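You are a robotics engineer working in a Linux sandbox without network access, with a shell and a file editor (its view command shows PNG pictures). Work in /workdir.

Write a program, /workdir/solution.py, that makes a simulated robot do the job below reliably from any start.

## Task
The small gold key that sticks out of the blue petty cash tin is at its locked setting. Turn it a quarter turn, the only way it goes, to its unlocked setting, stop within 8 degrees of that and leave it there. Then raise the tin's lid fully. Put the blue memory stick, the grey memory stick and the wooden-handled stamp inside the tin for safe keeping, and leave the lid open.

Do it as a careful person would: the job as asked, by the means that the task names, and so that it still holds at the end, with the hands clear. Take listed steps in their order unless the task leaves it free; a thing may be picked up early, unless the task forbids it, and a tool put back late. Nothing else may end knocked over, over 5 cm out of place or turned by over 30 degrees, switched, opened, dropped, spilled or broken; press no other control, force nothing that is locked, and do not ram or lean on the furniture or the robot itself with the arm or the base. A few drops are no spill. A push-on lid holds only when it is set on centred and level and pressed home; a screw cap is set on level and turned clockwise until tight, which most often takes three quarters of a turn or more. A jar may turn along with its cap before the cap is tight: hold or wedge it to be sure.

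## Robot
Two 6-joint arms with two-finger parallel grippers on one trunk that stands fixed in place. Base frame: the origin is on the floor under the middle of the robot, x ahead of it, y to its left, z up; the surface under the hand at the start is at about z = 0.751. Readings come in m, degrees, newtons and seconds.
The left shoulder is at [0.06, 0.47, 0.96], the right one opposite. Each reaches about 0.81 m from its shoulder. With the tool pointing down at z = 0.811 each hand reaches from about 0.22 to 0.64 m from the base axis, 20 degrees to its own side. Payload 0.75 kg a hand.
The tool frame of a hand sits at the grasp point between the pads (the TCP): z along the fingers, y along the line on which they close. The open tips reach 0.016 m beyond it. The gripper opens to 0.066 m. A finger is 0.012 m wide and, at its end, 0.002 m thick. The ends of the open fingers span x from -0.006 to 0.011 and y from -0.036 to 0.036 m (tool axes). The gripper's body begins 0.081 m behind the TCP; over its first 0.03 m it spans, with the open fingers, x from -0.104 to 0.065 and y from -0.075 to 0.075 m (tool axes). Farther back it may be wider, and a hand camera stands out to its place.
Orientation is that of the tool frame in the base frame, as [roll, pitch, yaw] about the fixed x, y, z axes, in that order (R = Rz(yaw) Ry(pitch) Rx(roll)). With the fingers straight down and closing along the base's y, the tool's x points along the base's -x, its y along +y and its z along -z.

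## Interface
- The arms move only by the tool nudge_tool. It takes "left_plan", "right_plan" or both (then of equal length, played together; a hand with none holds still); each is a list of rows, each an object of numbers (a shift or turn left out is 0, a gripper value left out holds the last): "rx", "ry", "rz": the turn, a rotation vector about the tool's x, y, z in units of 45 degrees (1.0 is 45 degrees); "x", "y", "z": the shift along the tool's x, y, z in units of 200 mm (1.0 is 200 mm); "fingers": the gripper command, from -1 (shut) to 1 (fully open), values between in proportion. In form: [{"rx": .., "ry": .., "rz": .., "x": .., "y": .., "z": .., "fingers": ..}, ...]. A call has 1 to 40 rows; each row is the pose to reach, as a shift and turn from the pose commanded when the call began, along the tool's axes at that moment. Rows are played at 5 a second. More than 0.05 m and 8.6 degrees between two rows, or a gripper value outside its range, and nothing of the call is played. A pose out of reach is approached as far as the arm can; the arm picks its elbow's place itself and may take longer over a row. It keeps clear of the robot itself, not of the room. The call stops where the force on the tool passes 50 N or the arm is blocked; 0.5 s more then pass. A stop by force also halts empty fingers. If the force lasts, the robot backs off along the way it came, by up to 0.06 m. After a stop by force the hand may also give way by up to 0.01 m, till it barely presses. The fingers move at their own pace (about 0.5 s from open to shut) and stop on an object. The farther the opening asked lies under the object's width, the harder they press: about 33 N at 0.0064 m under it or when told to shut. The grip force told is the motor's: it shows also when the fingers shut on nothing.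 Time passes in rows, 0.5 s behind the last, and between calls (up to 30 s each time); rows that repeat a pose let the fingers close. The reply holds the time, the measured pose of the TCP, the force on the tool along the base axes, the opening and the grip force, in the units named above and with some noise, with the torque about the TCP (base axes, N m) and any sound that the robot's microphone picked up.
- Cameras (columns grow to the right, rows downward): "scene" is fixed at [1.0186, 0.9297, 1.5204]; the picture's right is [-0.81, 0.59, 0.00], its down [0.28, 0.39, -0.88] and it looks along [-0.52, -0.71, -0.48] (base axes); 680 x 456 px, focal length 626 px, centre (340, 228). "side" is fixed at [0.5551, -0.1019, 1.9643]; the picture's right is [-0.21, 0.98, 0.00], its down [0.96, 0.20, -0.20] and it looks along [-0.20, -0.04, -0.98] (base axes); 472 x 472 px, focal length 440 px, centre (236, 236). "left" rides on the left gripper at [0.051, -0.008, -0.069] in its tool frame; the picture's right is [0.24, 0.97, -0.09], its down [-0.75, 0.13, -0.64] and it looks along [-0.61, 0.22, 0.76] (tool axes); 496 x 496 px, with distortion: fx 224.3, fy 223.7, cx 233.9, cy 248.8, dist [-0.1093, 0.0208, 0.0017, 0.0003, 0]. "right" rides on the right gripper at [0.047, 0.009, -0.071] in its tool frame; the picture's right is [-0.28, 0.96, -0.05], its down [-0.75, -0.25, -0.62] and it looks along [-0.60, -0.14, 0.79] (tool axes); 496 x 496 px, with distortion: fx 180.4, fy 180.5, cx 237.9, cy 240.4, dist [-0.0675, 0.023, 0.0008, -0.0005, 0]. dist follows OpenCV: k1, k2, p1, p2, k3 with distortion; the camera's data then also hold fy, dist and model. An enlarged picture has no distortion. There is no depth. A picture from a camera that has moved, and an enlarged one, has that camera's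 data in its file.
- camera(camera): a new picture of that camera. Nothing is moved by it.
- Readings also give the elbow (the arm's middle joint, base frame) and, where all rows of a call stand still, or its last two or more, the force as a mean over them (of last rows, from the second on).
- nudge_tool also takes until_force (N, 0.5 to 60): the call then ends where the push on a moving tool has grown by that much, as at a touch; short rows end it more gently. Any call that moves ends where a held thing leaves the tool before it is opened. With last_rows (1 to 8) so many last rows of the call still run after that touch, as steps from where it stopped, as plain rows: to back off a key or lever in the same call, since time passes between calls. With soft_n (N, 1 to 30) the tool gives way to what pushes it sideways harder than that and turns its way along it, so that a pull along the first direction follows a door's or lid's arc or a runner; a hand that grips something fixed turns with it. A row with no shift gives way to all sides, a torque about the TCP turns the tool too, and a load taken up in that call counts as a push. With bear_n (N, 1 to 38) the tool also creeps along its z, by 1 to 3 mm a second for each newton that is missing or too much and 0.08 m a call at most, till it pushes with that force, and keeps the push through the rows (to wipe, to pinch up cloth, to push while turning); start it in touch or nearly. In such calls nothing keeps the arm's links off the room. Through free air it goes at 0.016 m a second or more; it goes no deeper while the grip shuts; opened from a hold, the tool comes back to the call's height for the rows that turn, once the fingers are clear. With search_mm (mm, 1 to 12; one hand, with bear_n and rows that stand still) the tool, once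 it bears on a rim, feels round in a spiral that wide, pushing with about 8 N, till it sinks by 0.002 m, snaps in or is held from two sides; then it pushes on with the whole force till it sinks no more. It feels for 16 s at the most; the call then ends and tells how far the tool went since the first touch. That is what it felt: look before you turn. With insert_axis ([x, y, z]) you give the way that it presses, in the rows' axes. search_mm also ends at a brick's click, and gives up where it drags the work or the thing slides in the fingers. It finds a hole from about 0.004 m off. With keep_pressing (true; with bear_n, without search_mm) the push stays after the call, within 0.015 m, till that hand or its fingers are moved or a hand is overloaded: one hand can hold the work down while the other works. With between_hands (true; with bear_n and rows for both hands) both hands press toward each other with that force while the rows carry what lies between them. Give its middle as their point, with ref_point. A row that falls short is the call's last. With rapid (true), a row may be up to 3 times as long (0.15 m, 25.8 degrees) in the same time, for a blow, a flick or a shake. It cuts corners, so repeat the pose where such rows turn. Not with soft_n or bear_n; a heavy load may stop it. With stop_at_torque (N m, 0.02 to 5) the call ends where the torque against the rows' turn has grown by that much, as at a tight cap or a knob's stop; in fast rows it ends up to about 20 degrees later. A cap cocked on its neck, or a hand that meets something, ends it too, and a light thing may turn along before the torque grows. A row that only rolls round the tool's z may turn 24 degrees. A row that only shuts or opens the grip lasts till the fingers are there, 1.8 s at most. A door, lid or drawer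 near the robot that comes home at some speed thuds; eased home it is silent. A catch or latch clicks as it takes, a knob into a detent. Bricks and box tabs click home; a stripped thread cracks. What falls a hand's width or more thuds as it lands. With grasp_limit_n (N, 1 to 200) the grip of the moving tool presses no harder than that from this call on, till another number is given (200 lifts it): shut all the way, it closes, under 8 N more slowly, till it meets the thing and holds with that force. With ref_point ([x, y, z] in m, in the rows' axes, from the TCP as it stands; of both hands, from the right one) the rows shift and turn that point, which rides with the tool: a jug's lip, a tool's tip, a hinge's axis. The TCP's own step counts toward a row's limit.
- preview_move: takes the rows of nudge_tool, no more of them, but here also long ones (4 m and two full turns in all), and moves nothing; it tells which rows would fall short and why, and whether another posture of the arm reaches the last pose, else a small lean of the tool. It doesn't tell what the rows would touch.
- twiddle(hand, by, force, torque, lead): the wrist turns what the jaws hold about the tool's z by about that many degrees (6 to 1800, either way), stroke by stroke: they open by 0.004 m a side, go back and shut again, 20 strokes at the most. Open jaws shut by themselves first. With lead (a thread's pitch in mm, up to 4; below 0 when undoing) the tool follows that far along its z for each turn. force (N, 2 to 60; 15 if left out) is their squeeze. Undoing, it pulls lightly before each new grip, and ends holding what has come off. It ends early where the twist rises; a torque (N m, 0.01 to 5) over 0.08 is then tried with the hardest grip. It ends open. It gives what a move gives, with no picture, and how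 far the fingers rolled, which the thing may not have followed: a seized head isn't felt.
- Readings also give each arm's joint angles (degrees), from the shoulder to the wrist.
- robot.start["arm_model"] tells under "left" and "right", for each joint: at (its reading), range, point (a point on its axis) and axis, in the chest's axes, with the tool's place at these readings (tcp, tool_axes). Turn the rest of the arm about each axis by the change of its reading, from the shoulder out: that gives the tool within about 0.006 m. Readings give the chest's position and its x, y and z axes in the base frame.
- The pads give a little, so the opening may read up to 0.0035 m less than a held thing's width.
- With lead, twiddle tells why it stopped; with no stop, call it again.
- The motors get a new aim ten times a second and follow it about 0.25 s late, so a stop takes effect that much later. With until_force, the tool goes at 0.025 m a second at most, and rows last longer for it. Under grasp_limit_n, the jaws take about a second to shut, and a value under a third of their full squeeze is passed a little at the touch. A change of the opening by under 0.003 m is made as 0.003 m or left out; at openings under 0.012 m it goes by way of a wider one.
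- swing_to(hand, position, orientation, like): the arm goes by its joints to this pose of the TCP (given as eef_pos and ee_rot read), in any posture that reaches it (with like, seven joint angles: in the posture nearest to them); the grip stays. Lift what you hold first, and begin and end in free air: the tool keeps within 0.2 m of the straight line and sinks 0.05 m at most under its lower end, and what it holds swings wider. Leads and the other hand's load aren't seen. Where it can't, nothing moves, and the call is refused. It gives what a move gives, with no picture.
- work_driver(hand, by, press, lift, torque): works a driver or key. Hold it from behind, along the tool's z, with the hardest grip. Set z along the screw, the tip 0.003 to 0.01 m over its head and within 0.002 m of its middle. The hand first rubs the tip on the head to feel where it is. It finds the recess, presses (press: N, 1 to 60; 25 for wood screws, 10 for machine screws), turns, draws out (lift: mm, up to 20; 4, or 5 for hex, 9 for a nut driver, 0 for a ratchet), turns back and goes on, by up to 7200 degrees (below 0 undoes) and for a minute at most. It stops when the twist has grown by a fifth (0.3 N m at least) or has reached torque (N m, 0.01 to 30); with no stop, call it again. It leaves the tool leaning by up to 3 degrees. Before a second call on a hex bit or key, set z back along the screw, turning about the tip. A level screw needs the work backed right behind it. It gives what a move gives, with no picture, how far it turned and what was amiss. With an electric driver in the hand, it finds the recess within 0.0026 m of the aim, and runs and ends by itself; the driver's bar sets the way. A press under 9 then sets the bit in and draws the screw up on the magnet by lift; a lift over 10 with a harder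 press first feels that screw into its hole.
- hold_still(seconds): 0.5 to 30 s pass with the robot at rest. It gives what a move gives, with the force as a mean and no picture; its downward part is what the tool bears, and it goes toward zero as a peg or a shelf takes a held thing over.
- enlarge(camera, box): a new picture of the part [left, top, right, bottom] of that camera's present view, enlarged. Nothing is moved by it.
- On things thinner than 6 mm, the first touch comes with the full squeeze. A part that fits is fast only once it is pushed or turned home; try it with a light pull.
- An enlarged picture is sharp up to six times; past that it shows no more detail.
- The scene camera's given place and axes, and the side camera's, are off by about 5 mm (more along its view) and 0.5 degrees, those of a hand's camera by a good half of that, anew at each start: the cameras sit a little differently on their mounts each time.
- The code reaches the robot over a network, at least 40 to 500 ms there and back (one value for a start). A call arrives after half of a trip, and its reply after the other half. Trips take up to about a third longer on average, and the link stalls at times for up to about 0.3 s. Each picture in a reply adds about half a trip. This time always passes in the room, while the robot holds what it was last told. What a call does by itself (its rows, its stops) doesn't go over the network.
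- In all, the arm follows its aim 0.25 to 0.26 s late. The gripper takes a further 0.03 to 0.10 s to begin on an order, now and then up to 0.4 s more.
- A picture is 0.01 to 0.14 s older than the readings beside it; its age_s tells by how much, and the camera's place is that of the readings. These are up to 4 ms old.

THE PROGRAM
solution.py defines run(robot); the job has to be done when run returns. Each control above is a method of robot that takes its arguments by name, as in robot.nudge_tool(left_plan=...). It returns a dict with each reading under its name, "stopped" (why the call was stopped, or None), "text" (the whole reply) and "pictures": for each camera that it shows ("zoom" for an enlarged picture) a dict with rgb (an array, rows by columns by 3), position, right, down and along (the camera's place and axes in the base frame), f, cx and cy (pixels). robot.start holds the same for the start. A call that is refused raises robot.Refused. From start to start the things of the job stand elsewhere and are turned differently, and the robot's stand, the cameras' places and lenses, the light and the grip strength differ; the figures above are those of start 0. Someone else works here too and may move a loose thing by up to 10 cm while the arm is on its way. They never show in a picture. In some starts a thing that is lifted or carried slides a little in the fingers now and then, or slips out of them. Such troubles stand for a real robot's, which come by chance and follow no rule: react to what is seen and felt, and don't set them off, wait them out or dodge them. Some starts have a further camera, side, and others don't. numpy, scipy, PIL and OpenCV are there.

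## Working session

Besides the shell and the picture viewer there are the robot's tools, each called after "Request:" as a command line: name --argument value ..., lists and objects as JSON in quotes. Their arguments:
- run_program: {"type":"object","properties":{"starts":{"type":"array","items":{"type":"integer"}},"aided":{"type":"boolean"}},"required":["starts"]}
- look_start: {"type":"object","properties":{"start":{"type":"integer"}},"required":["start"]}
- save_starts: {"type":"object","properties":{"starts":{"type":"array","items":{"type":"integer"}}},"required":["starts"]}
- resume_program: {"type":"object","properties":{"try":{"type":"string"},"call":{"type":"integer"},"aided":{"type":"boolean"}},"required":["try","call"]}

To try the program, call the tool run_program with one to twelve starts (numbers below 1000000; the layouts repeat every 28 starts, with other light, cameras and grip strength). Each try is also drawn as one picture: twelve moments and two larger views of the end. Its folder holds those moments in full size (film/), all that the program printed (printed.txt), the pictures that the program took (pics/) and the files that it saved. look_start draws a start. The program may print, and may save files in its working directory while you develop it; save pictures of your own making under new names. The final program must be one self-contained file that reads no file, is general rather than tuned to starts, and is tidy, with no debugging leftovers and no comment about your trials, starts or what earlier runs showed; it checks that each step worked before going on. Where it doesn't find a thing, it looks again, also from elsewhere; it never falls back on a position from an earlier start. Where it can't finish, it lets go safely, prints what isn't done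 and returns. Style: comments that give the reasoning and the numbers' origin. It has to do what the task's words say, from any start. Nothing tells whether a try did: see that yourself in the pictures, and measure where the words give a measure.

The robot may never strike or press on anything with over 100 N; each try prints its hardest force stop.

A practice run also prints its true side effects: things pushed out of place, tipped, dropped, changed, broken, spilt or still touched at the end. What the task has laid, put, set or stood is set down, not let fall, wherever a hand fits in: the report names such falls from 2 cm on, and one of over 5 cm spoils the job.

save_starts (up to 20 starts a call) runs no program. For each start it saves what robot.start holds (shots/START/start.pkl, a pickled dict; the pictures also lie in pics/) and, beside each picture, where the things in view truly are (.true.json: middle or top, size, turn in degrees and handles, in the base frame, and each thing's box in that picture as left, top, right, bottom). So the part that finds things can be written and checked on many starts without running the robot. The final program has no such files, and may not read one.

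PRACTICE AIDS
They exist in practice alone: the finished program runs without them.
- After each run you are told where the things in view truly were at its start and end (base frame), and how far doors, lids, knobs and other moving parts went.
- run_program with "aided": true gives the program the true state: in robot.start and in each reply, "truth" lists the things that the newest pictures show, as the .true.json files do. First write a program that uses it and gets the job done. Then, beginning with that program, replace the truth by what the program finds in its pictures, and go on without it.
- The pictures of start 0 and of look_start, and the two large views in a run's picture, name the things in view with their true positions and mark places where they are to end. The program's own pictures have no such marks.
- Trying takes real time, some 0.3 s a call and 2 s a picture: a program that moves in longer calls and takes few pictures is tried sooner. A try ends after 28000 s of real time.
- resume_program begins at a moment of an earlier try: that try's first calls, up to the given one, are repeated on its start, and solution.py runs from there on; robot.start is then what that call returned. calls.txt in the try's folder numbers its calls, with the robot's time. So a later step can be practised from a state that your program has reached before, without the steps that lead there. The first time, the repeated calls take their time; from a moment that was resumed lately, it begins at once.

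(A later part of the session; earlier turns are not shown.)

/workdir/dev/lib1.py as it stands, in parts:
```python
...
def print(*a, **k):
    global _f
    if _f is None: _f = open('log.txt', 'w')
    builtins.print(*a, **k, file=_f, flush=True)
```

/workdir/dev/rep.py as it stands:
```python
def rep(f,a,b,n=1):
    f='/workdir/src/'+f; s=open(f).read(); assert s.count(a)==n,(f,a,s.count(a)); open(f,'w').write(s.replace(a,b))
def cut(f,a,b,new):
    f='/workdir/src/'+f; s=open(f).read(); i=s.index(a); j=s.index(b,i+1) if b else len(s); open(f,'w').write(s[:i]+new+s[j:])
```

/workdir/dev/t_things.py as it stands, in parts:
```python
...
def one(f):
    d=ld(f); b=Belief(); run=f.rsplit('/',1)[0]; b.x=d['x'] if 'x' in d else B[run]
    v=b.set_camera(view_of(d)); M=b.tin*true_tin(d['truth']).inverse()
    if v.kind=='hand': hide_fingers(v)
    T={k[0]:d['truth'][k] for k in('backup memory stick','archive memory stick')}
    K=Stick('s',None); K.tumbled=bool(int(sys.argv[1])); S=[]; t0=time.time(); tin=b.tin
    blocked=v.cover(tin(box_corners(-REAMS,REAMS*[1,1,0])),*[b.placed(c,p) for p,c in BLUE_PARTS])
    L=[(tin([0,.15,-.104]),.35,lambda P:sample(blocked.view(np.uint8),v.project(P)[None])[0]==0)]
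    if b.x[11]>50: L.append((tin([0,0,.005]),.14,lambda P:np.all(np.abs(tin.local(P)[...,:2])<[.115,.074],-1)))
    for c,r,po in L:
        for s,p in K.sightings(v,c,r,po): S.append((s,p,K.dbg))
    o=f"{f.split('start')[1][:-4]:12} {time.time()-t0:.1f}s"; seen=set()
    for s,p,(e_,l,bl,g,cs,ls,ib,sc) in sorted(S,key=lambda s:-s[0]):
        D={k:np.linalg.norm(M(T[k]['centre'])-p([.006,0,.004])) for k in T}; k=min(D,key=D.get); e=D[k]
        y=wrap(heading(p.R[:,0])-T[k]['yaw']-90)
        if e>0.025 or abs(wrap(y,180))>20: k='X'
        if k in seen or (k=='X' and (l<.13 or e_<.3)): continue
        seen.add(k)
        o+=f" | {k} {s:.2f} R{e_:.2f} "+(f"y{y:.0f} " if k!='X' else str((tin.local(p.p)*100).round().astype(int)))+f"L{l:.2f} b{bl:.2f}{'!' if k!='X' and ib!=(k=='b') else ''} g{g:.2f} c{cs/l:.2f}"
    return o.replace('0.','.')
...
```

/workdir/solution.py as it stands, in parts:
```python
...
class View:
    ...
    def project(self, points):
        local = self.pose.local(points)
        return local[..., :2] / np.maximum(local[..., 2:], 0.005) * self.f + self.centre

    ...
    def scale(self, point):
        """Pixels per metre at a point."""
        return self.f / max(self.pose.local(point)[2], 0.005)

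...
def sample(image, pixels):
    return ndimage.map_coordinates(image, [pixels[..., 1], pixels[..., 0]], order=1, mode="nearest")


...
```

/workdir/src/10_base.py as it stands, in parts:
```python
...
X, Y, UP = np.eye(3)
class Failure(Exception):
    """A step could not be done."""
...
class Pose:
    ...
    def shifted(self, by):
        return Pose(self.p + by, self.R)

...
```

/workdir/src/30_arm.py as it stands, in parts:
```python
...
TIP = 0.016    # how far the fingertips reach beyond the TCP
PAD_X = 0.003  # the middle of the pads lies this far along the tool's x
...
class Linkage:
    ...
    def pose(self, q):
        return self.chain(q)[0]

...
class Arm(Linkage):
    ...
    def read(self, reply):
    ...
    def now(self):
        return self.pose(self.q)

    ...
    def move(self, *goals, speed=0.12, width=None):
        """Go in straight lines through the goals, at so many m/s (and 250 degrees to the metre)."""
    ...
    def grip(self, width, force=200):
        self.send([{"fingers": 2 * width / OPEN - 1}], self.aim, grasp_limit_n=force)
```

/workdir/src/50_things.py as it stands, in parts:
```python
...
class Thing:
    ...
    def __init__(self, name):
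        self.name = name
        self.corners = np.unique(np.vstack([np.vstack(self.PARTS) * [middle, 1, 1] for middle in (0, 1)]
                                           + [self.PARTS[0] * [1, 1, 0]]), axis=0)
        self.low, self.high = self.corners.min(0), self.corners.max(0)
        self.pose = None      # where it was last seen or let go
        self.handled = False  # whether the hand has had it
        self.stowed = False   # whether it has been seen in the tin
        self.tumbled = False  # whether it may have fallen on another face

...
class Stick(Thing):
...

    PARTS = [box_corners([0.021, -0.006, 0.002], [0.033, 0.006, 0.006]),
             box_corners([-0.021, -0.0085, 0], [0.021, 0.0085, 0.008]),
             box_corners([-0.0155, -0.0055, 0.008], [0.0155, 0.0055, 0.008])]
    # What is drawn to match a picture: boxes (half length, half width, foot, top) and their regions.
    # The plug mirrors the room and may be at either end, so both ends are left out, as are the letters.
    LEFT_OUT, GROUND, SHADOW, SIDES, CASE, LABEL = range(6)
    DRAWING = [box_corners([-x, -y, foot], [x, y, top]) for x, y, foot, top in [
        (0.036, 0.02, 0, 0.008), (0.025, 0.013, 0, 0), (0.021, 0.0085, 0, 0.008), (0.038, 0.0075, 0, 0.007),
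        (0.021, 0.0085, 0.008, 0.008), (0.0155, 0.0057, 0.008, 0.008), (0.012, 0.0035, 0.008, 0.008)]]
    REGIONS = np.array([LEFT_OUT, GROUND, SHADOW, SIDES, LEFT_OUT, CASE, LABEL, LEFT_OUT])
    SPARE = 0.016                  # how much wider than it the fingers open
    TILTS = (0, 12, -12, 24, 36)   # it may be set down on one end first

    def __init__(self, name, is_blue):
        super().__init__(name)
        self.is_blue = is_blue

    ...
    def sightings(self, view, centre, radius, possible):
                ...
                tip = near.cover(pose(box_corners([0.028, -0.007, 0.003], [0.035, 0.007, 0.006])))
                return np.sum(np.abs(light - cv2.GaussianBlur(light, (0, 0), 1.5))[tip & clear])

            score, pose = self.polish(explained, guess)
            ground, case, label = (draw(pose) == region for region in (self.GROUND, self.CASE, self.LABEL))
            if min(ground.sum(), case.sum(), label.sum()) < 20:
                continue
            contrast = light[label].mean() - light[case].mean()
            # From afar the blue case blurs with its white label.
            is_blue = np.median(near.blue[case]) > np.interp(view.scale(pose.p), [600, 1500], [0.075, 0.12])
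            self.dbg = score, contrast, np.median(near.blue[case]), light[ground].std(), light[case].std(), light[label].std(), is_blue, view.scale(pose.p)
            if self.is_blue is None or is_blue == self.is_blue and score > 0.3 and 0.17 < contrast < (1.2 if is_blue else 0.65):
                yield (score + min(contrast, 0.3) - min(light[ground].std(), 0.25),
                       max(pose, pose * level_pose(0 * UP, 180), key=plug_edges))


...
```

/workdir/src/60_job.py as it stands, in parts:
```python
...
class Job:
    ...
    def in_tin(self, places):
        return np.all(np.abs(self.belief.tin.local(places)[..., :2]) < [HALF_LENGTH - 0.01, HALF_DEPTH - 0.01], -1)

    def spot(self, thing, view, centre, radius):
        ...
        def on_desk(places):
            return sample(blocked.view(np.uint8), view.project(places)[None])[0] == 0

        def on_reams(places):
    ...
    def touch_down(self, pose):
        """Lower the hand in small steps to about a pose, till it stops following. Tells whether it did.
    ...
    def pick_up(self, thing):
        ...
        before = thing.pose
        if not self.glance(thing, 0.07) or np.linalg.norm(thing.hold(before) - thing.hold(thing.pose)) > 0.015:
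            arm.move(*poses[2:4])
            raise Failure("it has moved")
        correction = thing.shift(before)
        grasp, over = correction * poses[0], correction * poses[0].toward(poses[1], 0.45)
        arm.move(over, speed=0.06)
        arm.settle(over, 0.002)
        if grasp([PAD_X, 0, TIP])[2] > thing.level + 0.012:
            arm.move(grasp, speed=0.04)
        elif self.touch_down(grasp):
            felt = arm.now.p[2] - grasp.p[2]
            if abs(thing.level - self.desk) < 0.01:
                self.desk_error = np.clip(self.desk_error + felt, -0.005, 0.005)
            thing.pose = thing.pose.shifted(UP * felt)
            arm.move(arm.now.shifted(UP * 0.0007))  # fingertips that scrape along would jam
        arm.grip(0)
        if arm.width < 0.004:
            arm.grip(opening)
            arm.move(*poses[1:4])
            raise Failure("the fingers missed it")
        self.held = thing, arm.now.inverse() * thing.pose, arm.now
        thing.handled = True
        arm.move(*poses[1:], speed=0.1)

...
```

```bash
cd /workdir && cat > /tmp/e.py <<'E'
exec(open('/workdir/dev/rep.py').read())
rep('50_things.py','''        (0.036, 0.02, 0, 0.008), (0.025, 0.013, 0, 0), (0.021, 0.0085, 0, 0.008), (0.038, 0.0075, 0, 0.007),
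        (0.021, 0.0085, 0.008, 0.008), (0.0155, 0.0057, 0.008, 0.008), (0.012, 0.0035, 0.008, 0.008)]]''',
'''        (0.036, 0.02, 0, 0.008), (0.0235, 0.0125, 0, 0), (0.0195, 0.008, 0, 0.008), (0.038, 0.007, 0, 0.007),
        (0.0195, 0.008, 0.008, 0.008), (0.0143, 0.0051, 0.008, 0.008), (0.012, 0.0035, 0.008, 0.008)]]''')
rep('60_job.py','''        if grasp([PAD_X, 0, TIP])[2] > thing.level + 0.012:
            arm.move(grasp, speed=0.04)
        elif self.touch_down(grasp):
            felt = arm.now.p[2] - grasp.p[2]
            if abs(thing.level - self.desk) < 0.01:
                self.desk_error = np.clip(self.desk_error + felt, -0.005, 0.005)
            thing.pose = thing.pose.shifted(UP * felt)
            arm.move(arm.now.shifted(UP * 0.0007))  # fingertips that scrape along would jam
        arm.grip(0)
        if arm.width < 0.004:
            arm.grip(opening)
            arm.move(*poses[1:4])
            raise Failure("the fingers missed it")
''','''        felt = 0
        if grasp([PAD_X, 0, TIP])[2] > thing.level + 0.012:
            arm.move(grasp, speed=0.04)
        elif self.touch_down(grasp):
            felt = arm.now.p[2] - grasp.p[2]
            arm.move(arm.now.shifted(UP * 0.0007))  # fingertips that scrape along would jam
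        arm.grip(0)
        if arm.width < 0.004:
            thing.misses.append(grasp)
            arm.grip(opening)
            arm.move(*poses[1:4])
            raise Failure("the fingers missed it")
        if abs(thing.level - self.desk) < 0.01:
            self.desk_error = np.clip(self.desk_error + felt, -0.005, 0.005)
        thing.pose = thing.pose.shifted(UP * felt)
''')
rep('50_things.py','''        self.handled = False  # whether the hand has had it
''','''        self.misses = []      # the grasps that have failed
        self.handled = False  # whether the hand has had it
''')
E
python /tmp/e.py; for r in runs/042_* runs/029_* runs/022_*; do grep -h "PIC.*survey\|PIC.*search\|PIC.*glance<put_away" $r/log.txt | awk -v r=$r '{print r"/"$3".pkl"}' | awk 'NR%2==1' | head -3; done > /tmp/files; wc -l /tmp/files; OMP_NUM_THREADS=1 python dev/t_things.py 0 $(cat /tmp/files) 2>&1 | cut -c1-220
```

```text
48 /tmp/files
10/v11       .5s | b 1.04 R.78 y-0 L.63 b.19 g.04 c.26 | a .85 R.61 y1 L.39 b.02 g.05 c.32 | X .28 R.33 [-31   3 -10]L.20 b-.01 g.26 c1.25
10/v19       .6s | a 1.06 R.85 y0 L.39 b.06 g.09 c.31 | b .87 R.66 y-1 L.58 b.27 g.09 c.40
10/v24       .8s | a .78 R.62 y0 L.34 b.08! g.15 c.46 | b .59 R.49 y-7 L.55 b.17 g.20 c.45
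17/v11       .5s | b 1.05 R.78 y-1 L.56 b.20 g.04 c.27 | a .87 R.61 y1 L.32 b.02 g.04 c.33
17/v19       .6s | a .92 R.75 y-4 L.33 b.04 g.13 c.47 | b .55 R.43 y-2 L.44 b.28 g.18 c.70
17/v24       .8s | a .80 R.64 y4 L.30 b.06 g.15 c.54 | b .67 R.54 y-1 L.42 b.14 g.17 c.50
59/v10       .5s | X 1.01 R.74 [ -8  17 -10]L.47 b.19 g.04 c.32
59/v16       .5s | X .26 R.35 [ -3  22 -10]L.16 b-.05 g.26 c1.26
60/v11       .5s | X 1.01 R.76 [ -6  17 -10]L.55 b.19 g.04 c.28
61/v12       .5s | b 1.05 R.78 y-0 L.56 b.23 g.03 c.27 | a .86 R.62 y0 L.28 b.02 g.03 c.35
61/v17       .8s | b 1.04 R.80 y1 L.62 b.29 g.07 c.25 | a .89 R.64 y1 L.28 b.03 g.03 c.32
61/v23       .8s | a .92 R.66 y-1 L.30 b.03 g.04 c.30 | b .51 R.37 y2 L.57 b.26 g.16 c.26
74/v12       .5s | b 1.04 R.78 y0 L.52 b.20 g.04 c.26 | a .83 R.59 y-0 L.28 b.02 g.04 c.31
74/v17       .8s | b .96 R.74 y-1 L.54 b.26 g.08 c.30
74/v24       .8s | a .89 R.71 y-0 L.41 b.06 g.11 c.22
10/v22       .8s | b 1.04 R.78 y-0 L.64 b.19 g.04 c.27 | a .88 R.63 y1 L.38 b.02 g.05 c.32 | X .22 R.33 [-31   3 -10]L.13 b-.01 g.27 c1.71
10/v30       .6s | a 1.06 R.83 y2 L.40 b.05 g.08 c.32 | b 1.01 R.77 y-179 L.58 b.26 g.06 c.22
10/v35       .8s | a .74 R.57 y8 L.29 b.10! g.12 c.66 | b .74 R.57 y2 L.53 b.17 g.13 c.37
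13/v13       .8s | b 1.00 R.74 y0 L.37 b.15 g.04 c.34 | a .76 R.61 y-1 L.19 b-.00 g.03 c.43
13/v21       .6s | a 1.05 R.84 y1 L.38 b.09 g.09 c.26
13/v26       .8s | a .88 R.75 y6 L.23 b.08! g.09 c.62 | b .78 R.60 y3 L.33 b.15 g.12 c.51
17/v13       .8s | b 1.03 R.77 y-0 L.56 b.20 g.04 c.28 | a .87 R.61 y1 L.33 b.02 g.04 c.34
17/v20       .5s | b 1.00 R.78 y1 L.48 b.26 g.08 c.41
17/v28       .6s | a 1.03 R.85 y0 L.40 b.06 g.12 c.27 | b 1.01 R.79 y-1 L.57 b.28 g.08 c.40
22/v11       .8s | b .99 R.72 y0 L.33 b.18 g.02 c.43 | a .76 R.58 y-0 L.21 b.02 g.03 c.34
22/v19       .7s | a .64 R.54 y-2 L.29 b.05 g.18 c.52 | b .61 R.49 y1 L.56 b.34 g.18 c.29
22/v24       .8s | a .65 R.63 y-2 L.19 b.09! g.18 c.57 | b .43 R.41 y16 L.16 b.25 g.14 c1.45
10/v10       .5s | b 1.05 R.80 y-1 L.62 b.20 g.04 c.24 | a .88 R.63 y-1 L.39 b.02 g.05 c.29
10/v40       .5s
12/v11       .8s | b 1.05 R.79 y2 L.56 b.20 g.04 c.25 | a .86 R.60 y1 L.31 b.02 g.04 c.30
12/v19       .6s | a 1.12 R.89 y-0 L.36 b-.10 g.07 c.26 | b .74 R.53 y1 L.37 b.22 g.08 c.74
12/v24       .8s | a .98 R.75 y1 L.31 b.09! g.07 c.42 | b .91 R.69 y3 L.51 b.24 g.09 c.39 | X .86 R.63 [-9 -4  1]L.36 b.25 g.07 c.28
13/v10       .5s | b 1.04 R.78 y-0 L.42 b.18 g.04 c.28 | a .85 R.64 y-1 L.24 b.02 g.03 c.32
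13/v20       .5s | b 1.04 R.78 y-0 L.39 b.17 g.04 c.29 | a .80 R.63 y-0 L.20 b.01 g.03 c.35
17/v18       .5s | b 1.03 R.77 y-0 L.55 b.19 g.04 c.29 | a .89 R.63 y0 L.32 b.02 g.04 c.29
17/v48       .5s | b 1.03 R.77 y-0 L.56 b.20 g.04 c.28 | a .88 R.62 y1 L.33 b.03 g.04 c.31
22/v11       .8s | b 1.00 R.72 y-0 L.33 b.18 g.02 c.43 | a .74 R.57 y0 L.20 b.02 g.03 c.37
22/v16       .8s | b 1.07 R.80 y0 L.47 b.24 g.03 c.29 | a .86 R.64 y3 L.25 b.03 g.03 c.36
22/v22       .8s | b .98 R.71 y0 L.29 b.16 g.02 c.44 | a .72 R.57 y-0 L.18 b.01 g.03 c.37
24/v11       .8s | b 1.04 R.78 y0 L.52 b.17 g.04 c.27 | a .83 R.57 y1 L.30 b.02 g.04 c.35
24/v19       .6s | a 1.01 R.81 y1 L.37 b.04 g.10 c.30 | b .57 R.43 y1 L.40 b.26 g.16 c.70
24/v24       .8s | a .97 R.76 y4 L.35 b.07 g.09 c.47 | b .83 R.64 y-3 L.57 b.16 g.11 c.44
27/v11       .8s | b .95 R.70 y0 L.49 b.15 g.05 c.30 | a .83 R.58 y-2 L.32 b.01 g.05 c.34
27/v16       .8s | b 1.02 R.80 y-2 L.53 b.20 g.08 c.31 | X .38 R.32 [ 24  -8 -10]L.16 b-.04 g.10 c1.50
27/v24       .6s | b .56 R.33 y1 L.45 b.19 g.07 c.51
46/v12       .8s | b .99 R.73 y1 L.51 b.18 g.05 c.31 | a .86 R.61 y1 L.31 b.02 g.05 c.34
46/v20       .6s | a .96 R.78 y-1 L.39 b-.01 g.11 c.30
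46/v25       .8s | b .80 R.59 y3 L.39 b.19 g.09 c.43
```

```bash
cd /workdir && sed -i 's/self.dbg = score, contrast, np.median(near.blue\[case\]), light\[ground\].std(), light\[case\].std(), light\[label\].std()/self.dbg = score, contrast, np.median(near.blue[case]), light[ground].std(), light[case].std(), np.median(near.blue[ground])/' src/50_things.py && sed -i 's/ c{cs\/l:.2f}"/ G{ls:.2f} S{sc:.0f}"/' dev/t_things.py && for r in runs/042_* runs/029_* runs/022_*; do grep -h "PIC.*survey\|PIC.*search\|PIC.*glance" $r/log.txt | awk -v r=$r '{print r"/"$3".pkl"}' ; done > /tmp/files; wc -l /tmp/files; OMP_NUM_THREADS=1 python dev/t_things.py 0 $(cat /tmp/files) > /tmp/o.txt 2>&1; python - <<'E'
import re,numpy as np
R=[(m[0],*map(float,m[1:])) for m in re.findall(r'\| ([abX]) (\S+) R\S+ .*?L(\S+) b([-.\d]+)!? g\S+ G(\S+) S(\d+)',open('/tmp/o.txt').read())]
for k in 'ab':
  for tin in (0,1):
    for close in (0,1):
        A=np.array([r[1:] for r in R if r[0]==k and (r[4]>.07)==tin and (r[5]>1200)==close])
        if len(A): print(k,'tin' if tin else 'desk','close' if close else 'far',len(A),*[f"{n} {np.percentile(A[:,i],[0,10,50,90,100]).round(2)}" for i,n in enumerate(('sc','L','b','G'))])
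print(sorted([r[1:] for r in R if r[0]=='X'])[::-1][:30])
E
```

```text
202 /tmp/files
a desk far 52 sc [0.54 0.6  0.83 0.89 0.93] L [0.09 0.12 0.26 0.33 0.39] b [0.   0.   0.02 0.03 0.04] G [-0.03 -0.02  0.    0.01  0.01]
a desk close 44 sc [0.8  0.86 0.91 0.95 0.96] L [0.22 0.29 0.31 0.36 0.37] b [0.01 0.03 0.03 0.05 0.06] G [-0.01  0.   -0.    0.01  0.01]
a tin far 15 sc [0.24 0.42 0.78 0.97 0.98] L [0.02 0.11 0.28 0.33 0.35] b [0.06 0.07 0.09 0.24 0.33] G [0.29 0.3  0.31 0.35 0.36]
a tin close 21 sc [0.64 0.67 1.03 1.08 1.12] L [0.08 0.28 0.37 0.4  0.43] b [-0.13 -0.09  0.05  0.06  0.09] G [0.2  0.24 0.28 0.32 0.34]
b desk far 26 sc [0.6  0.98 1.04 1.05 1.07] L [0.29 0.31 0.5  0.59 0.64] b [0.14 0.15 0.19 0.2  0.24] G [-0.03 -0.01  0.01  0.02  0.02]
b desk close 35 sc [0.7  0.97 1.06 1.12 1.13] L [0.46 0.51 0.54 0.6  0.62] b [0.2  0.22 0.27 0.31 0.32] G [0.   0.   0.   0.01 0.02]
b tin far 22 sc [0.43 0.56 0.78 0.96 1.04] L [0.16 0.34 0.53 0.6  0.62] b [0.13 0.14 0.22 0.26 0.29] G [0.28 0.3  0.31 0.34 0.35]
b tin close 31 sc [0.55 0.58 0.98 1.04 1.08] L [0.16 0.4  0.57 0.62 0.66] b [0.14 0.19 0.26 0.29 0.34] G [0.12 0.16 0.27 0.3  0.32]
[(1.01, 0.55, 0.19, 0.0, 555.0), (1.01, 0.47, 0.19, 0.01, 642.0), (0.98, 0.24, -0.02, 0.32, 1111.0), (0.94, 0.22, 0.06, 0.38, 1185.0), (0.86, 0.36, 0.25, 0.35, 481.0), (0.84, 0.33, 0.07, 0.25, 1172.0), (0.84, 0.25, -0.02, 0.02, 779.0), (0.75, 0.25, 0.12, 0.3, 646.0), (0.7, 0.34, 0.02, -0.01, 575.0), (0.66, 0.35, 0.03, -0.01, 627.0), (0.66, 0.19, 0.01, 0.34, 564.0), (0.61, 0.34, 0.02, -0.05, 810.0), (0.6, 0.19, 0.01, -0.01, 641.0), (0.59, 0.34, 0.01, -0.01, 526.0), (0.58, 0.25, 0.02, 0.01, 474.0), (0.56, 0.28, -0.02, -0.01, 2011.0), (0.56, 0.22, 0.02, 0.0, 480.0), (0.51, 0.27, 0.01, -0.0, 710.0), (0.49, 0.13, 0.03, 0.02, 636.0), (0.46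, 0.22, 0.14, 0.03, 2657.0), (0.45, 0.2, 0.18, 0.37, 740.0), (0.41, 0.17, 0.01, -0.0, 710.0), (0.38, 0.16, -0.04, 0.0, 517.0), (0.37, 0.16, -0.03, -0.03, 1397.0), (0.31, 0.19, -0.0, 0.02, 1271.0), (0.28, 0.2, -0.01, 0.02, 538.0), (0.26, 0.19, -0.06, -0.81, 723.0), (0.26, 0.16, -0.05, -0.8, 720.0), (0.23, 0.13, 0.04, 0.04, 904.0), (0.22, 0.13, -0.01, 0.02, 532.0)]
```

```bash
cd /workdir && paste -d' ' <(cut -d/ -f2 /tmp/files | cut -c1-3) /tmp/o.txt | grep -E "X (\.[5-9]|1\.)" | cut -c1-230
```

```text
042 59/v10       .5s | X 1.01 R.74 [ -8  17 -10]L.47 b.19 g.04 G.01 S642
042 60/v11       .5s | X 1.01 R.76 [ -6  17 -10]L.55 b.19 g.04 G.00 S555
042 74/v28       .8s | X .84 R.61 [ 10 -18 -10]L.33 b.07 g.07 G.25 S1172 | b .74 R.50 y-4 L.43 b.14 g.07 G.14 S1866 | a .66 R.69 y-1 L.08 b-.13 g.11 G.20 S1535
029 10/v31       .8s | X .66 R.55 [6 3 1]L.19 b.01 g.08 G.34 S564
029 13/v14       .6s | b .99 R.74 y180 L.46 b.23 g.05 G-.00 S1597 | X .84 R.74 [-27  23 -10]L.25 b-.02 g.15 G.02 S779
029 17/v25       .8s | b .75 R.62 y168 L.24 b.13 g.11 G.31 S643 | X .75 R.61 [ 5 -1  1]L.25 b.12 g.10 G.30 S646
029 22/v20       .6s | X .56 R.47 [ 14  48 -10]L.22 b.02 g.14 G.00 S480
022 12/v23       .8s | a 1.10 R.89 y0 L.40 b.03 g.08 G.30 S2079 | b 1.06 R.84 y0 L.66 b.29 g.08 G.28 S2539 | X .94 R.79 [ -7 -22 -10]L.22 b.06 g.08 G.38 S1185
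022 12/v24       .8s | a .98 R.75 y1 L.31 b.09! g.07 G.34 S483 | b .91 R.69 y3 L.51 b.24 g.09 G.35 S507 | X .86 R.63 [-9 -4  1]L.36 b.25 g.07 G.35 S481
022 22/v12       .6s | b 1.11 R.84 y-1 L.52 b.29 g.03 G.01 S1586 | X .70 R.50 [  8  37 -10]L.34 b.02 g.11 G-.01 S575 | a .60 R.51 y-0 L.11 b.00 g.02 G-.00 S519
022 22/v23       .6s | b 1.12 R.84 y-180 L.51 b.30 g.02 G.01 S1565 | X .60 R.46 [  4  31 -10]L.19 b.01 g.05 G-.01 S641 | a .54 R.45 y-1 L.12 b.01 g.02 G-.00 S521
022 22/v26       .6s | b 1.12 R.84 y0 L.52 b.29 g.02 G.01 S1555 | a .60 R.50 y-0 L.12 b.01 g.02 G-.00 S520 | X .59 R.42 [ 10  39 -10]L.34 b.01 g.13 G-.01 S526
022 22/v28       .5s | a .92 R.64 y2 L.30 b.05 g.03 G-.00 S1530 | X .66 R.45 [ 29  40 -10]L.35 b.03 g.09 G-.01 S627
022 22/v37       .5s | a .94 R.67 y0 L.30 b.05 g.03 G-.00 S1490 | X .51 R.33 [ 28  34 -10]L.27 b.01 g.09 G-.00 S710
022 22/v42       .6s | b 1.11 R.84 y1 L.49 b.27 g.03 G.00 S1371 | X .58 R.47 [ 16  49 -10]L.25 b.02 g.15 G.01 S474
022 24/v13       .6s | b .77 R.60 y1 L.53 b.22 g.13 G.00 S3506 | X .56 R.37 [-19   9 -10]L.28 b-.02 g.09 G-.01 S2011
022 24/v16       .6s | a .90 R.64 y-179 L.35 b.04 g.04 G.01 S1639 | X .61 R.40 [ 30  33 -10]L.34 b.02 g.09 G-.05 S810
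022 46/v24       .7s | a 1.07 R.89 y1 L.25 b-.09 g.06 G.24 S1445 | b 1.02 R.78 y1 L.62 b.19 g.06 G.18 S1976 | X .98 R.80 [  7 -19 -10]L.24 b-.02 g.07 G.32 S1111
```

```bash
cd /workdir && cat dev/sheet.py; grep -n "def cover" -A14 src/20_view.py; grep -n "def paint" -A18 src/20_view.py; python - <<'E'
import pickle,glob,cv2,numpy as np
fs=['042_*74*/v28','029_*13*/v14','022_*start22*/v12','022_*start22*/v28','022_*start46*/v24','029_*start10*/v31']
im=[cv2.resize(pickle.load(open(glob.glob('/workdir/runs/'+f+'.pkl')[0],'rb'))['pic']['rgb'],(400,400),interpolation=cv2.INTER_AREA) for f in fs]
cv2.imwrite('/tmp/s.png',np.vstack([np.hstack(im[:3]),np.hstack(im[3:])])[:,:,::-1])
E
```

```text
import sys,pickle,numpy as np,cv2
run=sys.argv[1]; ims=[]
S=int(sys.argv[2])
for n in sys.argv[3:]:
    r=run
    if ':' in n: r,n=n.split(':')
    d=pickle.load(open(f'/workdir/runs/{r}/v{int(n):02d}.pkl','rb')); im=np.array(d['pic']['rgb'],np.uint8)[...,::-1]
    im=cv2.resize(im,(S,S),interpolation=cv2.INTER_AREA).copy(); cv2.putText(im,r.split('start')[1]+':'+n,(4,16),0,0.55,(0,0,255),2); ims.append(im)
c=min(len(ims),1500//S)
while len(ims)%c: ims.append(ims[0]*0)
cv2.imwrite('/tmp/s.png',np.vstack([np.hstack(ims[i:i+c]) for i in range(0,len(ims),c)]))
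60:    def cover(self, *solids):
61-        return self.paint(*solids) > 0
62-
63-    def closeup(self, point, radius):
64-        """What the camera would show if it were turned toward a point, at one pixel a millimetre."""
65-        near, way = copy.copy(self), point - self.pose.p
66-        near.pose, near.f = Pose(self.pose.p, frame(way, self.pose.R[:, 0])), 1000 * np.linalg.norm(way)
67-        near.height = near.width = int(2000 * radius)
68-        near.centre = np.full(2, near.width / 2)
69-        pixels = self.project(self.pose.p + near.ray(np.indices((near.width, near.height)).T))
70-        near.grey, near.blue, near.warm = (sample(image, pixels) for image in (self.grey, self.blue, self.warm))
71-        near.hidden = ~self.shows(pixels)
72-        return near
73-
74-
52:    def paint(self, *solids):
53-        """Convex solids, each given by its corners, painted over each other with 1, 2, 3 and so on."""
54-        canvas = np.zeros((self.height, self.width), np.uint8)
55-        for number, corners in enumerate(solids, 1):
56-            hull = cv2.convexHull(np.clip(self.project(corners), -1e4, 1e4).astype(np.float32))
57-            cv2.fillConvexPoly(canvas, np.round(hull * 8).astype(np.int32), number, shift=3)
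58-        return canvas
59-
60-    def cover(self, *solids):
61-        return self.paint(*solids) > 0
62-
63-    def closeup(self, point, radius):
64-        """What the camera would show if it were turned toward a point, at one pixel a millimetre."""
65-        near, way = copy.copy(self), point - self.pose.p
66-        near.pose, near.f = Pose(self.pose.p, frame(way, self.pose.R[:, 0])), 1000 * np.linalg.norm(way)
67-        near.height = near.width = int(2000 * radius)
68-        near.centre = np.full(2, near.width / 2)
69-        pixels = self.project(self.pose.p + near.ray(np.indices((near.width, near.height)).T))
70-        near.grey, near.blue, near.warm = (sample(image, pixels) for image in (self.grey, self.blue, self.warm))
```

View /tmp/s.png

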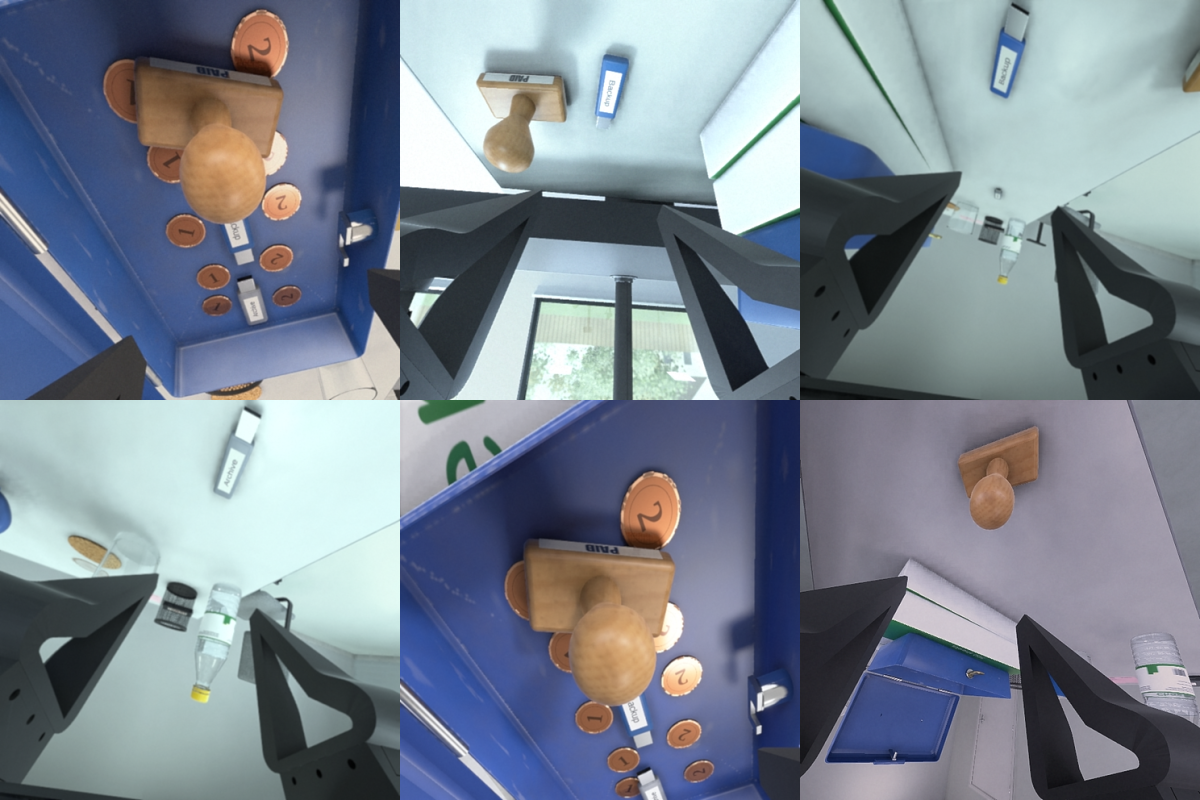

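```bash
cd /workdir && cat > /tmp/e.py <<'E'
exec(open('/workdir/dev/rep.py').read())
rep('50_things.py','''            # From afar the blue case blurs with its white label.
            is_blue = np.median(near.blue[case]) > np.interp(view.scale(pose.p), [600, 1500], [0.075, 0.12])
''','''            # The blue case reads 0.14 or more, the grey one up to 0.06, or 0.1 in the tin's blue light.
            is_blue = np.median(near.blue[case]) > 0.09 + 0.11 * np.median(near.blue[ground])
''')
rep('60_job.py','''            return sample(blocked.view(np.uint8), view.project(places)[None])[0] == 0
''','''            return (sample(blocked.view(np.uint8), view.project(places)[None])[0] == 0) & ~self.in_tin(places)
''')
E
python /tmp/e.py; cat src/10_base.py | sed -n 1,45p; cat src/*.py dev/hooks.py > solution.py
```

```text
"""Unlock the petty cash tin, raise its lid and put two memory sticks and a stamp into it.

Lengths are in metres and angles in degrees. The sizes of the things and of the fingers are
measured ones; where anything stands is found anew from the pictures.
"""
import copy
import itertools
import warnings
from functools import partial

import cv2
import numpy as np
from scipy import ndimage
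from scipy.optimize import minimize
from scipy.spatial.distance import cdist
from scipy.spatial.transform import Rotation

X, Y, UP = np.eye(3)


class Failure(Exception):
    """A step could not be done."""


class Hopeless(Failure):
    """Every way of doing a step has been tried."""


class Stopped(Failure):
    """A move ended early: the arm met something, or lost what it held."""


# ---------------------------------------------------------------- geometry

def unit(v):
    v = np.asarray(v, float)
    return v / np.linalg.norm(v)


def turn(vector):
    """The rotation matrix of a rotation vector."""
    return cv2.Rodrigues(np.radians(np.asarray(vector, float)))[0]


def rot(axis, angle):
```

Request:
run_program --starts '[59,60,74,25,61]' --aided true

```text
start 59: the program ran to its end; ended at 221 s after 127 calls; force stops 0; side effects: none; picture: runs/043_start59/film.png
truly, at the start (base frame, m): petty cash tin lock middle [0.49, 0.058, 0.883], turned to 0.0 degrees (shut 0.0, open 90.0); petty cash tin lid middle [0.483, -0.013, 0.925], turned to -0.0 degrees (shut 0.0, open 105.0); backup memory stick middle [0.396, 0.155, 0.748], turned 82.0 degrees; archive memory stick middle [0.671, 0.159, 0.748], turned 83.0 degrees; petty cash tin middle [0.483, -0.015, 0.875], turned 175.0 degrees; paid stamp middle [0.282, 0.218, 0.783], turned 108.0 degrees; petty cash key middle [0.49, 0.076, 0.881], turned 175.0 degrees; laptop lid middle [0.463, -0.632, 0.87], turned to 116.3 degrees (shut 0.0, open 116.0)
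truly, at the end (base frame, m): petty cash tin lock middle [0.491, 0.055, 0.881], turned to 90.0 degrees (shut 0.0, open 90.0); petty cash tin lid middle [0.471, -0.148, 0.983], turned to 105.0 degrees (shut 0.0, open 105.0); backup memory stick middle [0.482, -0.017, 0.857], turned -141.0 degrees; cash box top [0.483, -0.018, 0.852], turned 175.0 degrees; archive memory stick middle [0.629, 0.092, 0.748], turned 99.0 degrees; petty cash tin middle [0.483, -0.018, 0.875], turned 175.0 degrees; paid stamp middle [0.428, -0.034, 0.894], turned 149.0 degrees; petty cash key middle [0.491, 0.072, 0.881], turned 124.0 degrees; coin middle [0.476, -0.045, 0.853], turned 144.0 degrees; coin middle [0.52, -0.044, 0.853], turned 97.0 degrees; coin middle [0.552, -0.051, 0.853], turned 50.0 degrees; lid middle [0.808, 0.222, 0.954], turned 83.0 degrees; ream of paper middle [0.493, -0.047, 0.822], turned -180.0 degrees; laptop lid middle [0.463, -0.632, 0.87], turned to 116.3 degrees (shut 0.0, open 116.0); ream of paper middle [0.493, -0.047, 0.77], turned 178.0 degrees; water bottle middle [0.808, 0.222, 0.851], turned 83.0 degrees
truly, parts that move: petty cash tin lock turns from 0 (shut) to 90 (open) degrees: 0 at the start, 0 to 90 on the way, 90 at the end; petty cash tin lid turns from 0 (shut) to 105 (open) degrees: -0 at the start, -0 to 105 on the way, 105 at the end; laptop lid turns from 0 (shut) to 116 (open) degrees: 116.3 at the start, 116.3 to 116.3 on the way, 116.3 at the end
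Leaving the grey memory stick: it couldn't be put in.
Not done: putting the grey memory stick into the tin.

start 60: the program ran to its end; ended at 151 s after 78 calls; force stops 0; side effects: cash box tipped; coin tipped; coin tipped; cash box was pushed out of place; picture: runs/043_start60/film.png
truly, at the start (base frame, m): petty cash tin lock middle [0.492, 0.186, 0.887], turned to 0.0 degrees (shut 0.0, open 90.0); petty cash tin lid middle [0.541, 0.134, 0.929], turned to -0.0 degrees (shut 0.0, open 105.0); backup memory stick middle [0.377, 0.2, 0.752], turned 135.0 degrees; archive memory stick middle [0.574, 0.389, 0.752], turned 127.0 degrees; petty cash tin middle [0.543, 0.132, 0.879], turned -136.0 degrees; paid stamp middle [0.313, 0.13, 0.787], turned 101.0 degrees; petty cash key middle [0.48, 0.198, 0.885], turned -136.0 degrees
truly, at the end (base frame, m): petty cash tin lid middle [0.637, -0.095, 0.762], turned to -0.0 degrees (shut 0.0, open 105.0); backup memory stick middle [0.377, 0.2, 0.752], turned 135.0 degrees; cash box top [0.64, -0.099, 0.835], turned -143.0 degrees; archive memory stick middle [0.574, 0.389, 0.752], turned 127.0 degrees; petty cash tin middle [0.639, -0.097, 0.812], turned -143.0 degrees; paid stamp middle [0.313, 0.13, 0.787], turned 101.0 degrees
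truly, parts that move: petty cash tin lock turns from 0 (shut) to 90 (open) degrees: 0 at the start, 0 to 90 on the way, 90 at the end; petty cash tin lid turns from 0 (shut) to 105 (open) degrees: -0 at the start, -0 to 86 on the way, -0 at the end
Giving up: a pose is out of the arm's reach.
Not done: turning the key.
Not done: raising the lid.
Not done: putting the blue memory stick into the tin.
Not done: putting the grey memory stick into the tin.
Not done: putting the stamp into the tin.

start 74: the program ran to its end; ended at 190 s after 123 calls; force stops 0; side effects: none; picture: runs/043_start74/film.png
truly, at the start (base frame, m): petty cash tin lid middle [0.52, -0.42, 0.936], turned to -0.0 degrees (shut 0.0, open 105.0); backup memory stick middle [0.447, -0.249, 0.759], turned 85.0 degrees; archive memory stick middle [0.697, -0.294, 0.759], turned 89.0 degrees; petty cash tin middle [0.52, -0.422, 0.886], turned 176.0 degrees; paid stamp middle [0.371, -0.281, 0.794], turned -124.0 degrees; petty cash key middle [0.526, -0.331, 0.892], turned 176.0 degrees
truly, at the end (base frame, m): petty cash tin lock middle [0.524, -0.364, 0.892], turned to 89.2 degrees (shut 0.0, open 90.0); petty cash tin lid middle [0.53, -0.568, 0.994], turned to 105.0 degrees (shut 0.0, open 105.0); backup memory stick middle [0.53, -0.438, 0.867], turned -86.0 degrees; cash box top [0.525, -0.438, 0.863], turned -178.0 degrees; archive memory stick middle [0.603, -0.433, 0.867], turned 119.0 degrees; petty cash tin middle [0.525, -0.438, 0.886], turned -178.0 degrees; paid stamp middle [0.454, -0.441, 0.904], turned -110.0 degrees; petty cash key middle [0.522, -0.347, 0.892], turned 11.0 degrees; coin middle [0.441, -0.41, 0.864], turned 10.0 degrees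; coin middle [0.485, -0.414, 0.864], turned -37.0 degrees; coin middle [0.517, -0.408, 0.864], turned -84.0 degrees; coin middle [0.561, -0.411, 0.864], turned -131.0 degrees; coin middle [0.605, -0.405, 0.864], turned -178.0 degrees; coin middle [0.478, -0.461, 0.864], turned -162.0 degrees; coin middle [0.523, -0.471, 0.864], turned 150.0 degrees; coin middle [0.566, -0.458, 0.864], turned 104.0 degrees
truly, parts that move: petty cash tin lid turns from 0 (shut) to 105 (open) degrees: -0 at the start, -0 to 105 on the way, 105 at the end; petty cash tin lock turns from 0 (shut) to 90 (open) degrees: 0 at the start, 0 to 90 on the way, 89.2 at the end

start 25: the program ran to its end; ended at 257 s after 141 calls; force stops 0; side effects: backup stick was dropped, not set down; backup memory stick was let fall 8 cm into its place; picture: runs/043_start25/film.png
truly, at the start (base frame, m): petty cash tin lock middle [0.493, 0.027, 0.885], turned to 0.0 degrees (shut 0.0, open 90.0); petty cash tin lid middle [0.496, -0.044, 0.927], turned to -0.0 degrees (shut 0.0, open 105.0); backup memory stick middle [0.401, 0.114, 0.75], turned 93.0 degrees; archive memory stick middle [0.637, 0.134, 0.75], turned 95.0 degrees; petty cash tin middle [0.497, -0.047, 0.877], turned -177.0 degrees; paid stamp middle [0.291, 0.227, 0.785], turned -4.0 degrees; petty cash key middle [0.492, 0.044, 0.883], turned -177.0 degrees; laptop lid middle [0.509, -0.653, 0.872], turned to 116.3 degrees (shut 0.0, open 116.0)
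truly, at the end (base frame, m): petty cash tin lock middle [0.494, 0.027, 0.883], turned to 90.0 degrees (shut 0.0, open 90.0); petty cash tin lid middle [0.499, -0.177, 0.985], turned to 105.0 degrees (shut 0.0, open 105.0); backup memory stick middle [0.493, 0.001, 0.86], turned 46.0 degrees; archive memory stick middle [0.481, -0.083, 0.86], turned 43.0 degrees; petty cash tin middle [0.495, -0.047, 0.877], turned -178.0 degrees; paid stamp middle [0.423, -0.049, 0.895], turned 56.0 degrees; petty cash key middle [0.492, 0.044, 0.883], turned 5.0 degrees; coin middle [0.491, -0.072, 0.856], turned 151.0 degrees; coin middle [0.536, -0.067, 0.856], turned 104.0 degrees; coin middle [0.568, -0.071, 0.856], turned 57.0 degrees; ream of paper middle [0.489, -0.068, 0.824], turned -175.0 degrees; ream of paper middle [0.489, -0.068, 0.772], turned -177.0 degrees; laptop lid middle [0.509, -0.653, 0.872], turned to 116.3 degrees (shut 0.0, open 116.0); lid middle [0.851, 0.208, 0.956], turned 90.0 degrees
truly, parts that move: petty cash tin lock turns from 0 (shut) to 90 (open) degrees: 0 at the start, 0 to 90 on the way, 90 at the end; petty cash tin lid turns from 0 (shut) to 105 (open) degrees: -0 at the start, -0 to 105 on the way, 105 at the end; laptop lid turns from 0 (shut) to 116 (open) degrees: 116.3 at the start, 116.3 to 116.3 on the way, 116.3 at the end; calculator divide key slides from 0 (shut) to 2 (open) mm: -0 at the start, -0 to -0 on the way, -0 at the end; calculator power-off key slides from 0 (shut) to 2 (open) mm: -0 at the start, -0 to -0 on the way, -0 at the end; calculator times key slides from 0 (shut) to 2 (open) mm: -0 at the start, -0 to -0 on the way, -0 at the end; calculator root key slides from 0 (shut) to 2 (open) mm: -0 at the start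, -0 to -0 on the way, -0 at the end
Leaving the blue memory stick: it wasn't found.
Not done: putting the blue memory stick into the tin.

start 61: the program ran to its end; ended at 178 s after 123 calls; force stops 0; side effects: none; picture: runs/043_start61/film.png
truly, at the start (base frame, m): petty cash tin lock middle [0.517, 0.149, 0.884], turned to 0.0 degrees (shut 0.0, open 90.0); petty cash tin lid middle [0.51, 0.078, 0.926], turned to -0.0 degrees (shut 0.0, open 105.0); backup memory stick middle [0.415, 0.241, 0.749], turned 83.0 degrees; archive memory stick middle [0.68, 0.233, 0.749], turned 84.0 degrees; petty cash tin middle [0.509, 0.076, 0.876], turned 175.0 degrees; paid stamp middle [0.328, 0.358, 0.784], turned -164.0 degrees; laptop lid middle [0.484, -0.526, 0.871], turned to 116.3 degrees (shut 0.0, open 116.0); petty cash key middle [0.518, 0.167, 0.882], turned 175.0 degrees; ream of paper middle [0.509, 0.059, 0.823], turned -180.0 degrees
truly, at the end (base frame, m): petty cash tin lock middle [0.517, 0.146, 0.882], turned to 90.0 degrees (shut 0.0, open 90.0); petty cash tin lid middle [0.497, -0.057, 0.984], turned to 105.0 degrees (shut 0.0, open 105.0); backup memory stick middle [0.509, 0.058, 0.859], turned 58.0 degrees; cash box top [0.509, 0.073, 0.853], turned 175.0 degrees; archive memory stick middle [0.572, 0.05, 0.86], turned 49.0 degrees; petty cash tin middle [0.509, 0.073, 0.876], turned 175.0 degrees; paid stamp middle [0.436, 0.076, 0.895], turned -115.0 degrees; petty cash key middle [0.517, 0.163, 0.882], turned -2.0 degrees; coin middle [0.459, 0.055, 0.855], turned -169.0 degrees; laptop lid middle [0.484, -0.526, 0.871], turned to 116.3 degrees (shut 0.0, open 116.0); ream of paper middle [0.509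, 0.06, 0.823], turned -180.0 degrees; lid middle [0.843, 0.352, 0.955], turned 83.0 degrees; ream of paper middle [0.509, 0.06, 0.771], turned 178.0 degrees; water bottle middle [0.843, 0.352, 0.852], turned 83.0 degrees
truly, parts that move: petty cash tin lock turns from 0 (shut) to 90 (open) degrees: 0 at the start, 0 to 90 on the way, 90 at the end; petty cash tin lid turns from 0 (shut) to 105 (open) degrees: -0 at the start, -0 to 105 on the way, 105 at the end; laptop lid turns from 0 (shut) to 116 (open) degrees: 116.3 at the start, 116.3 to 116.3 on the way, 116.3 at the end; calculator equals key slides from 0 (shut) to 2 (open) mm: -0 at the start, -0 to -0 on the way, -0 at the end
```

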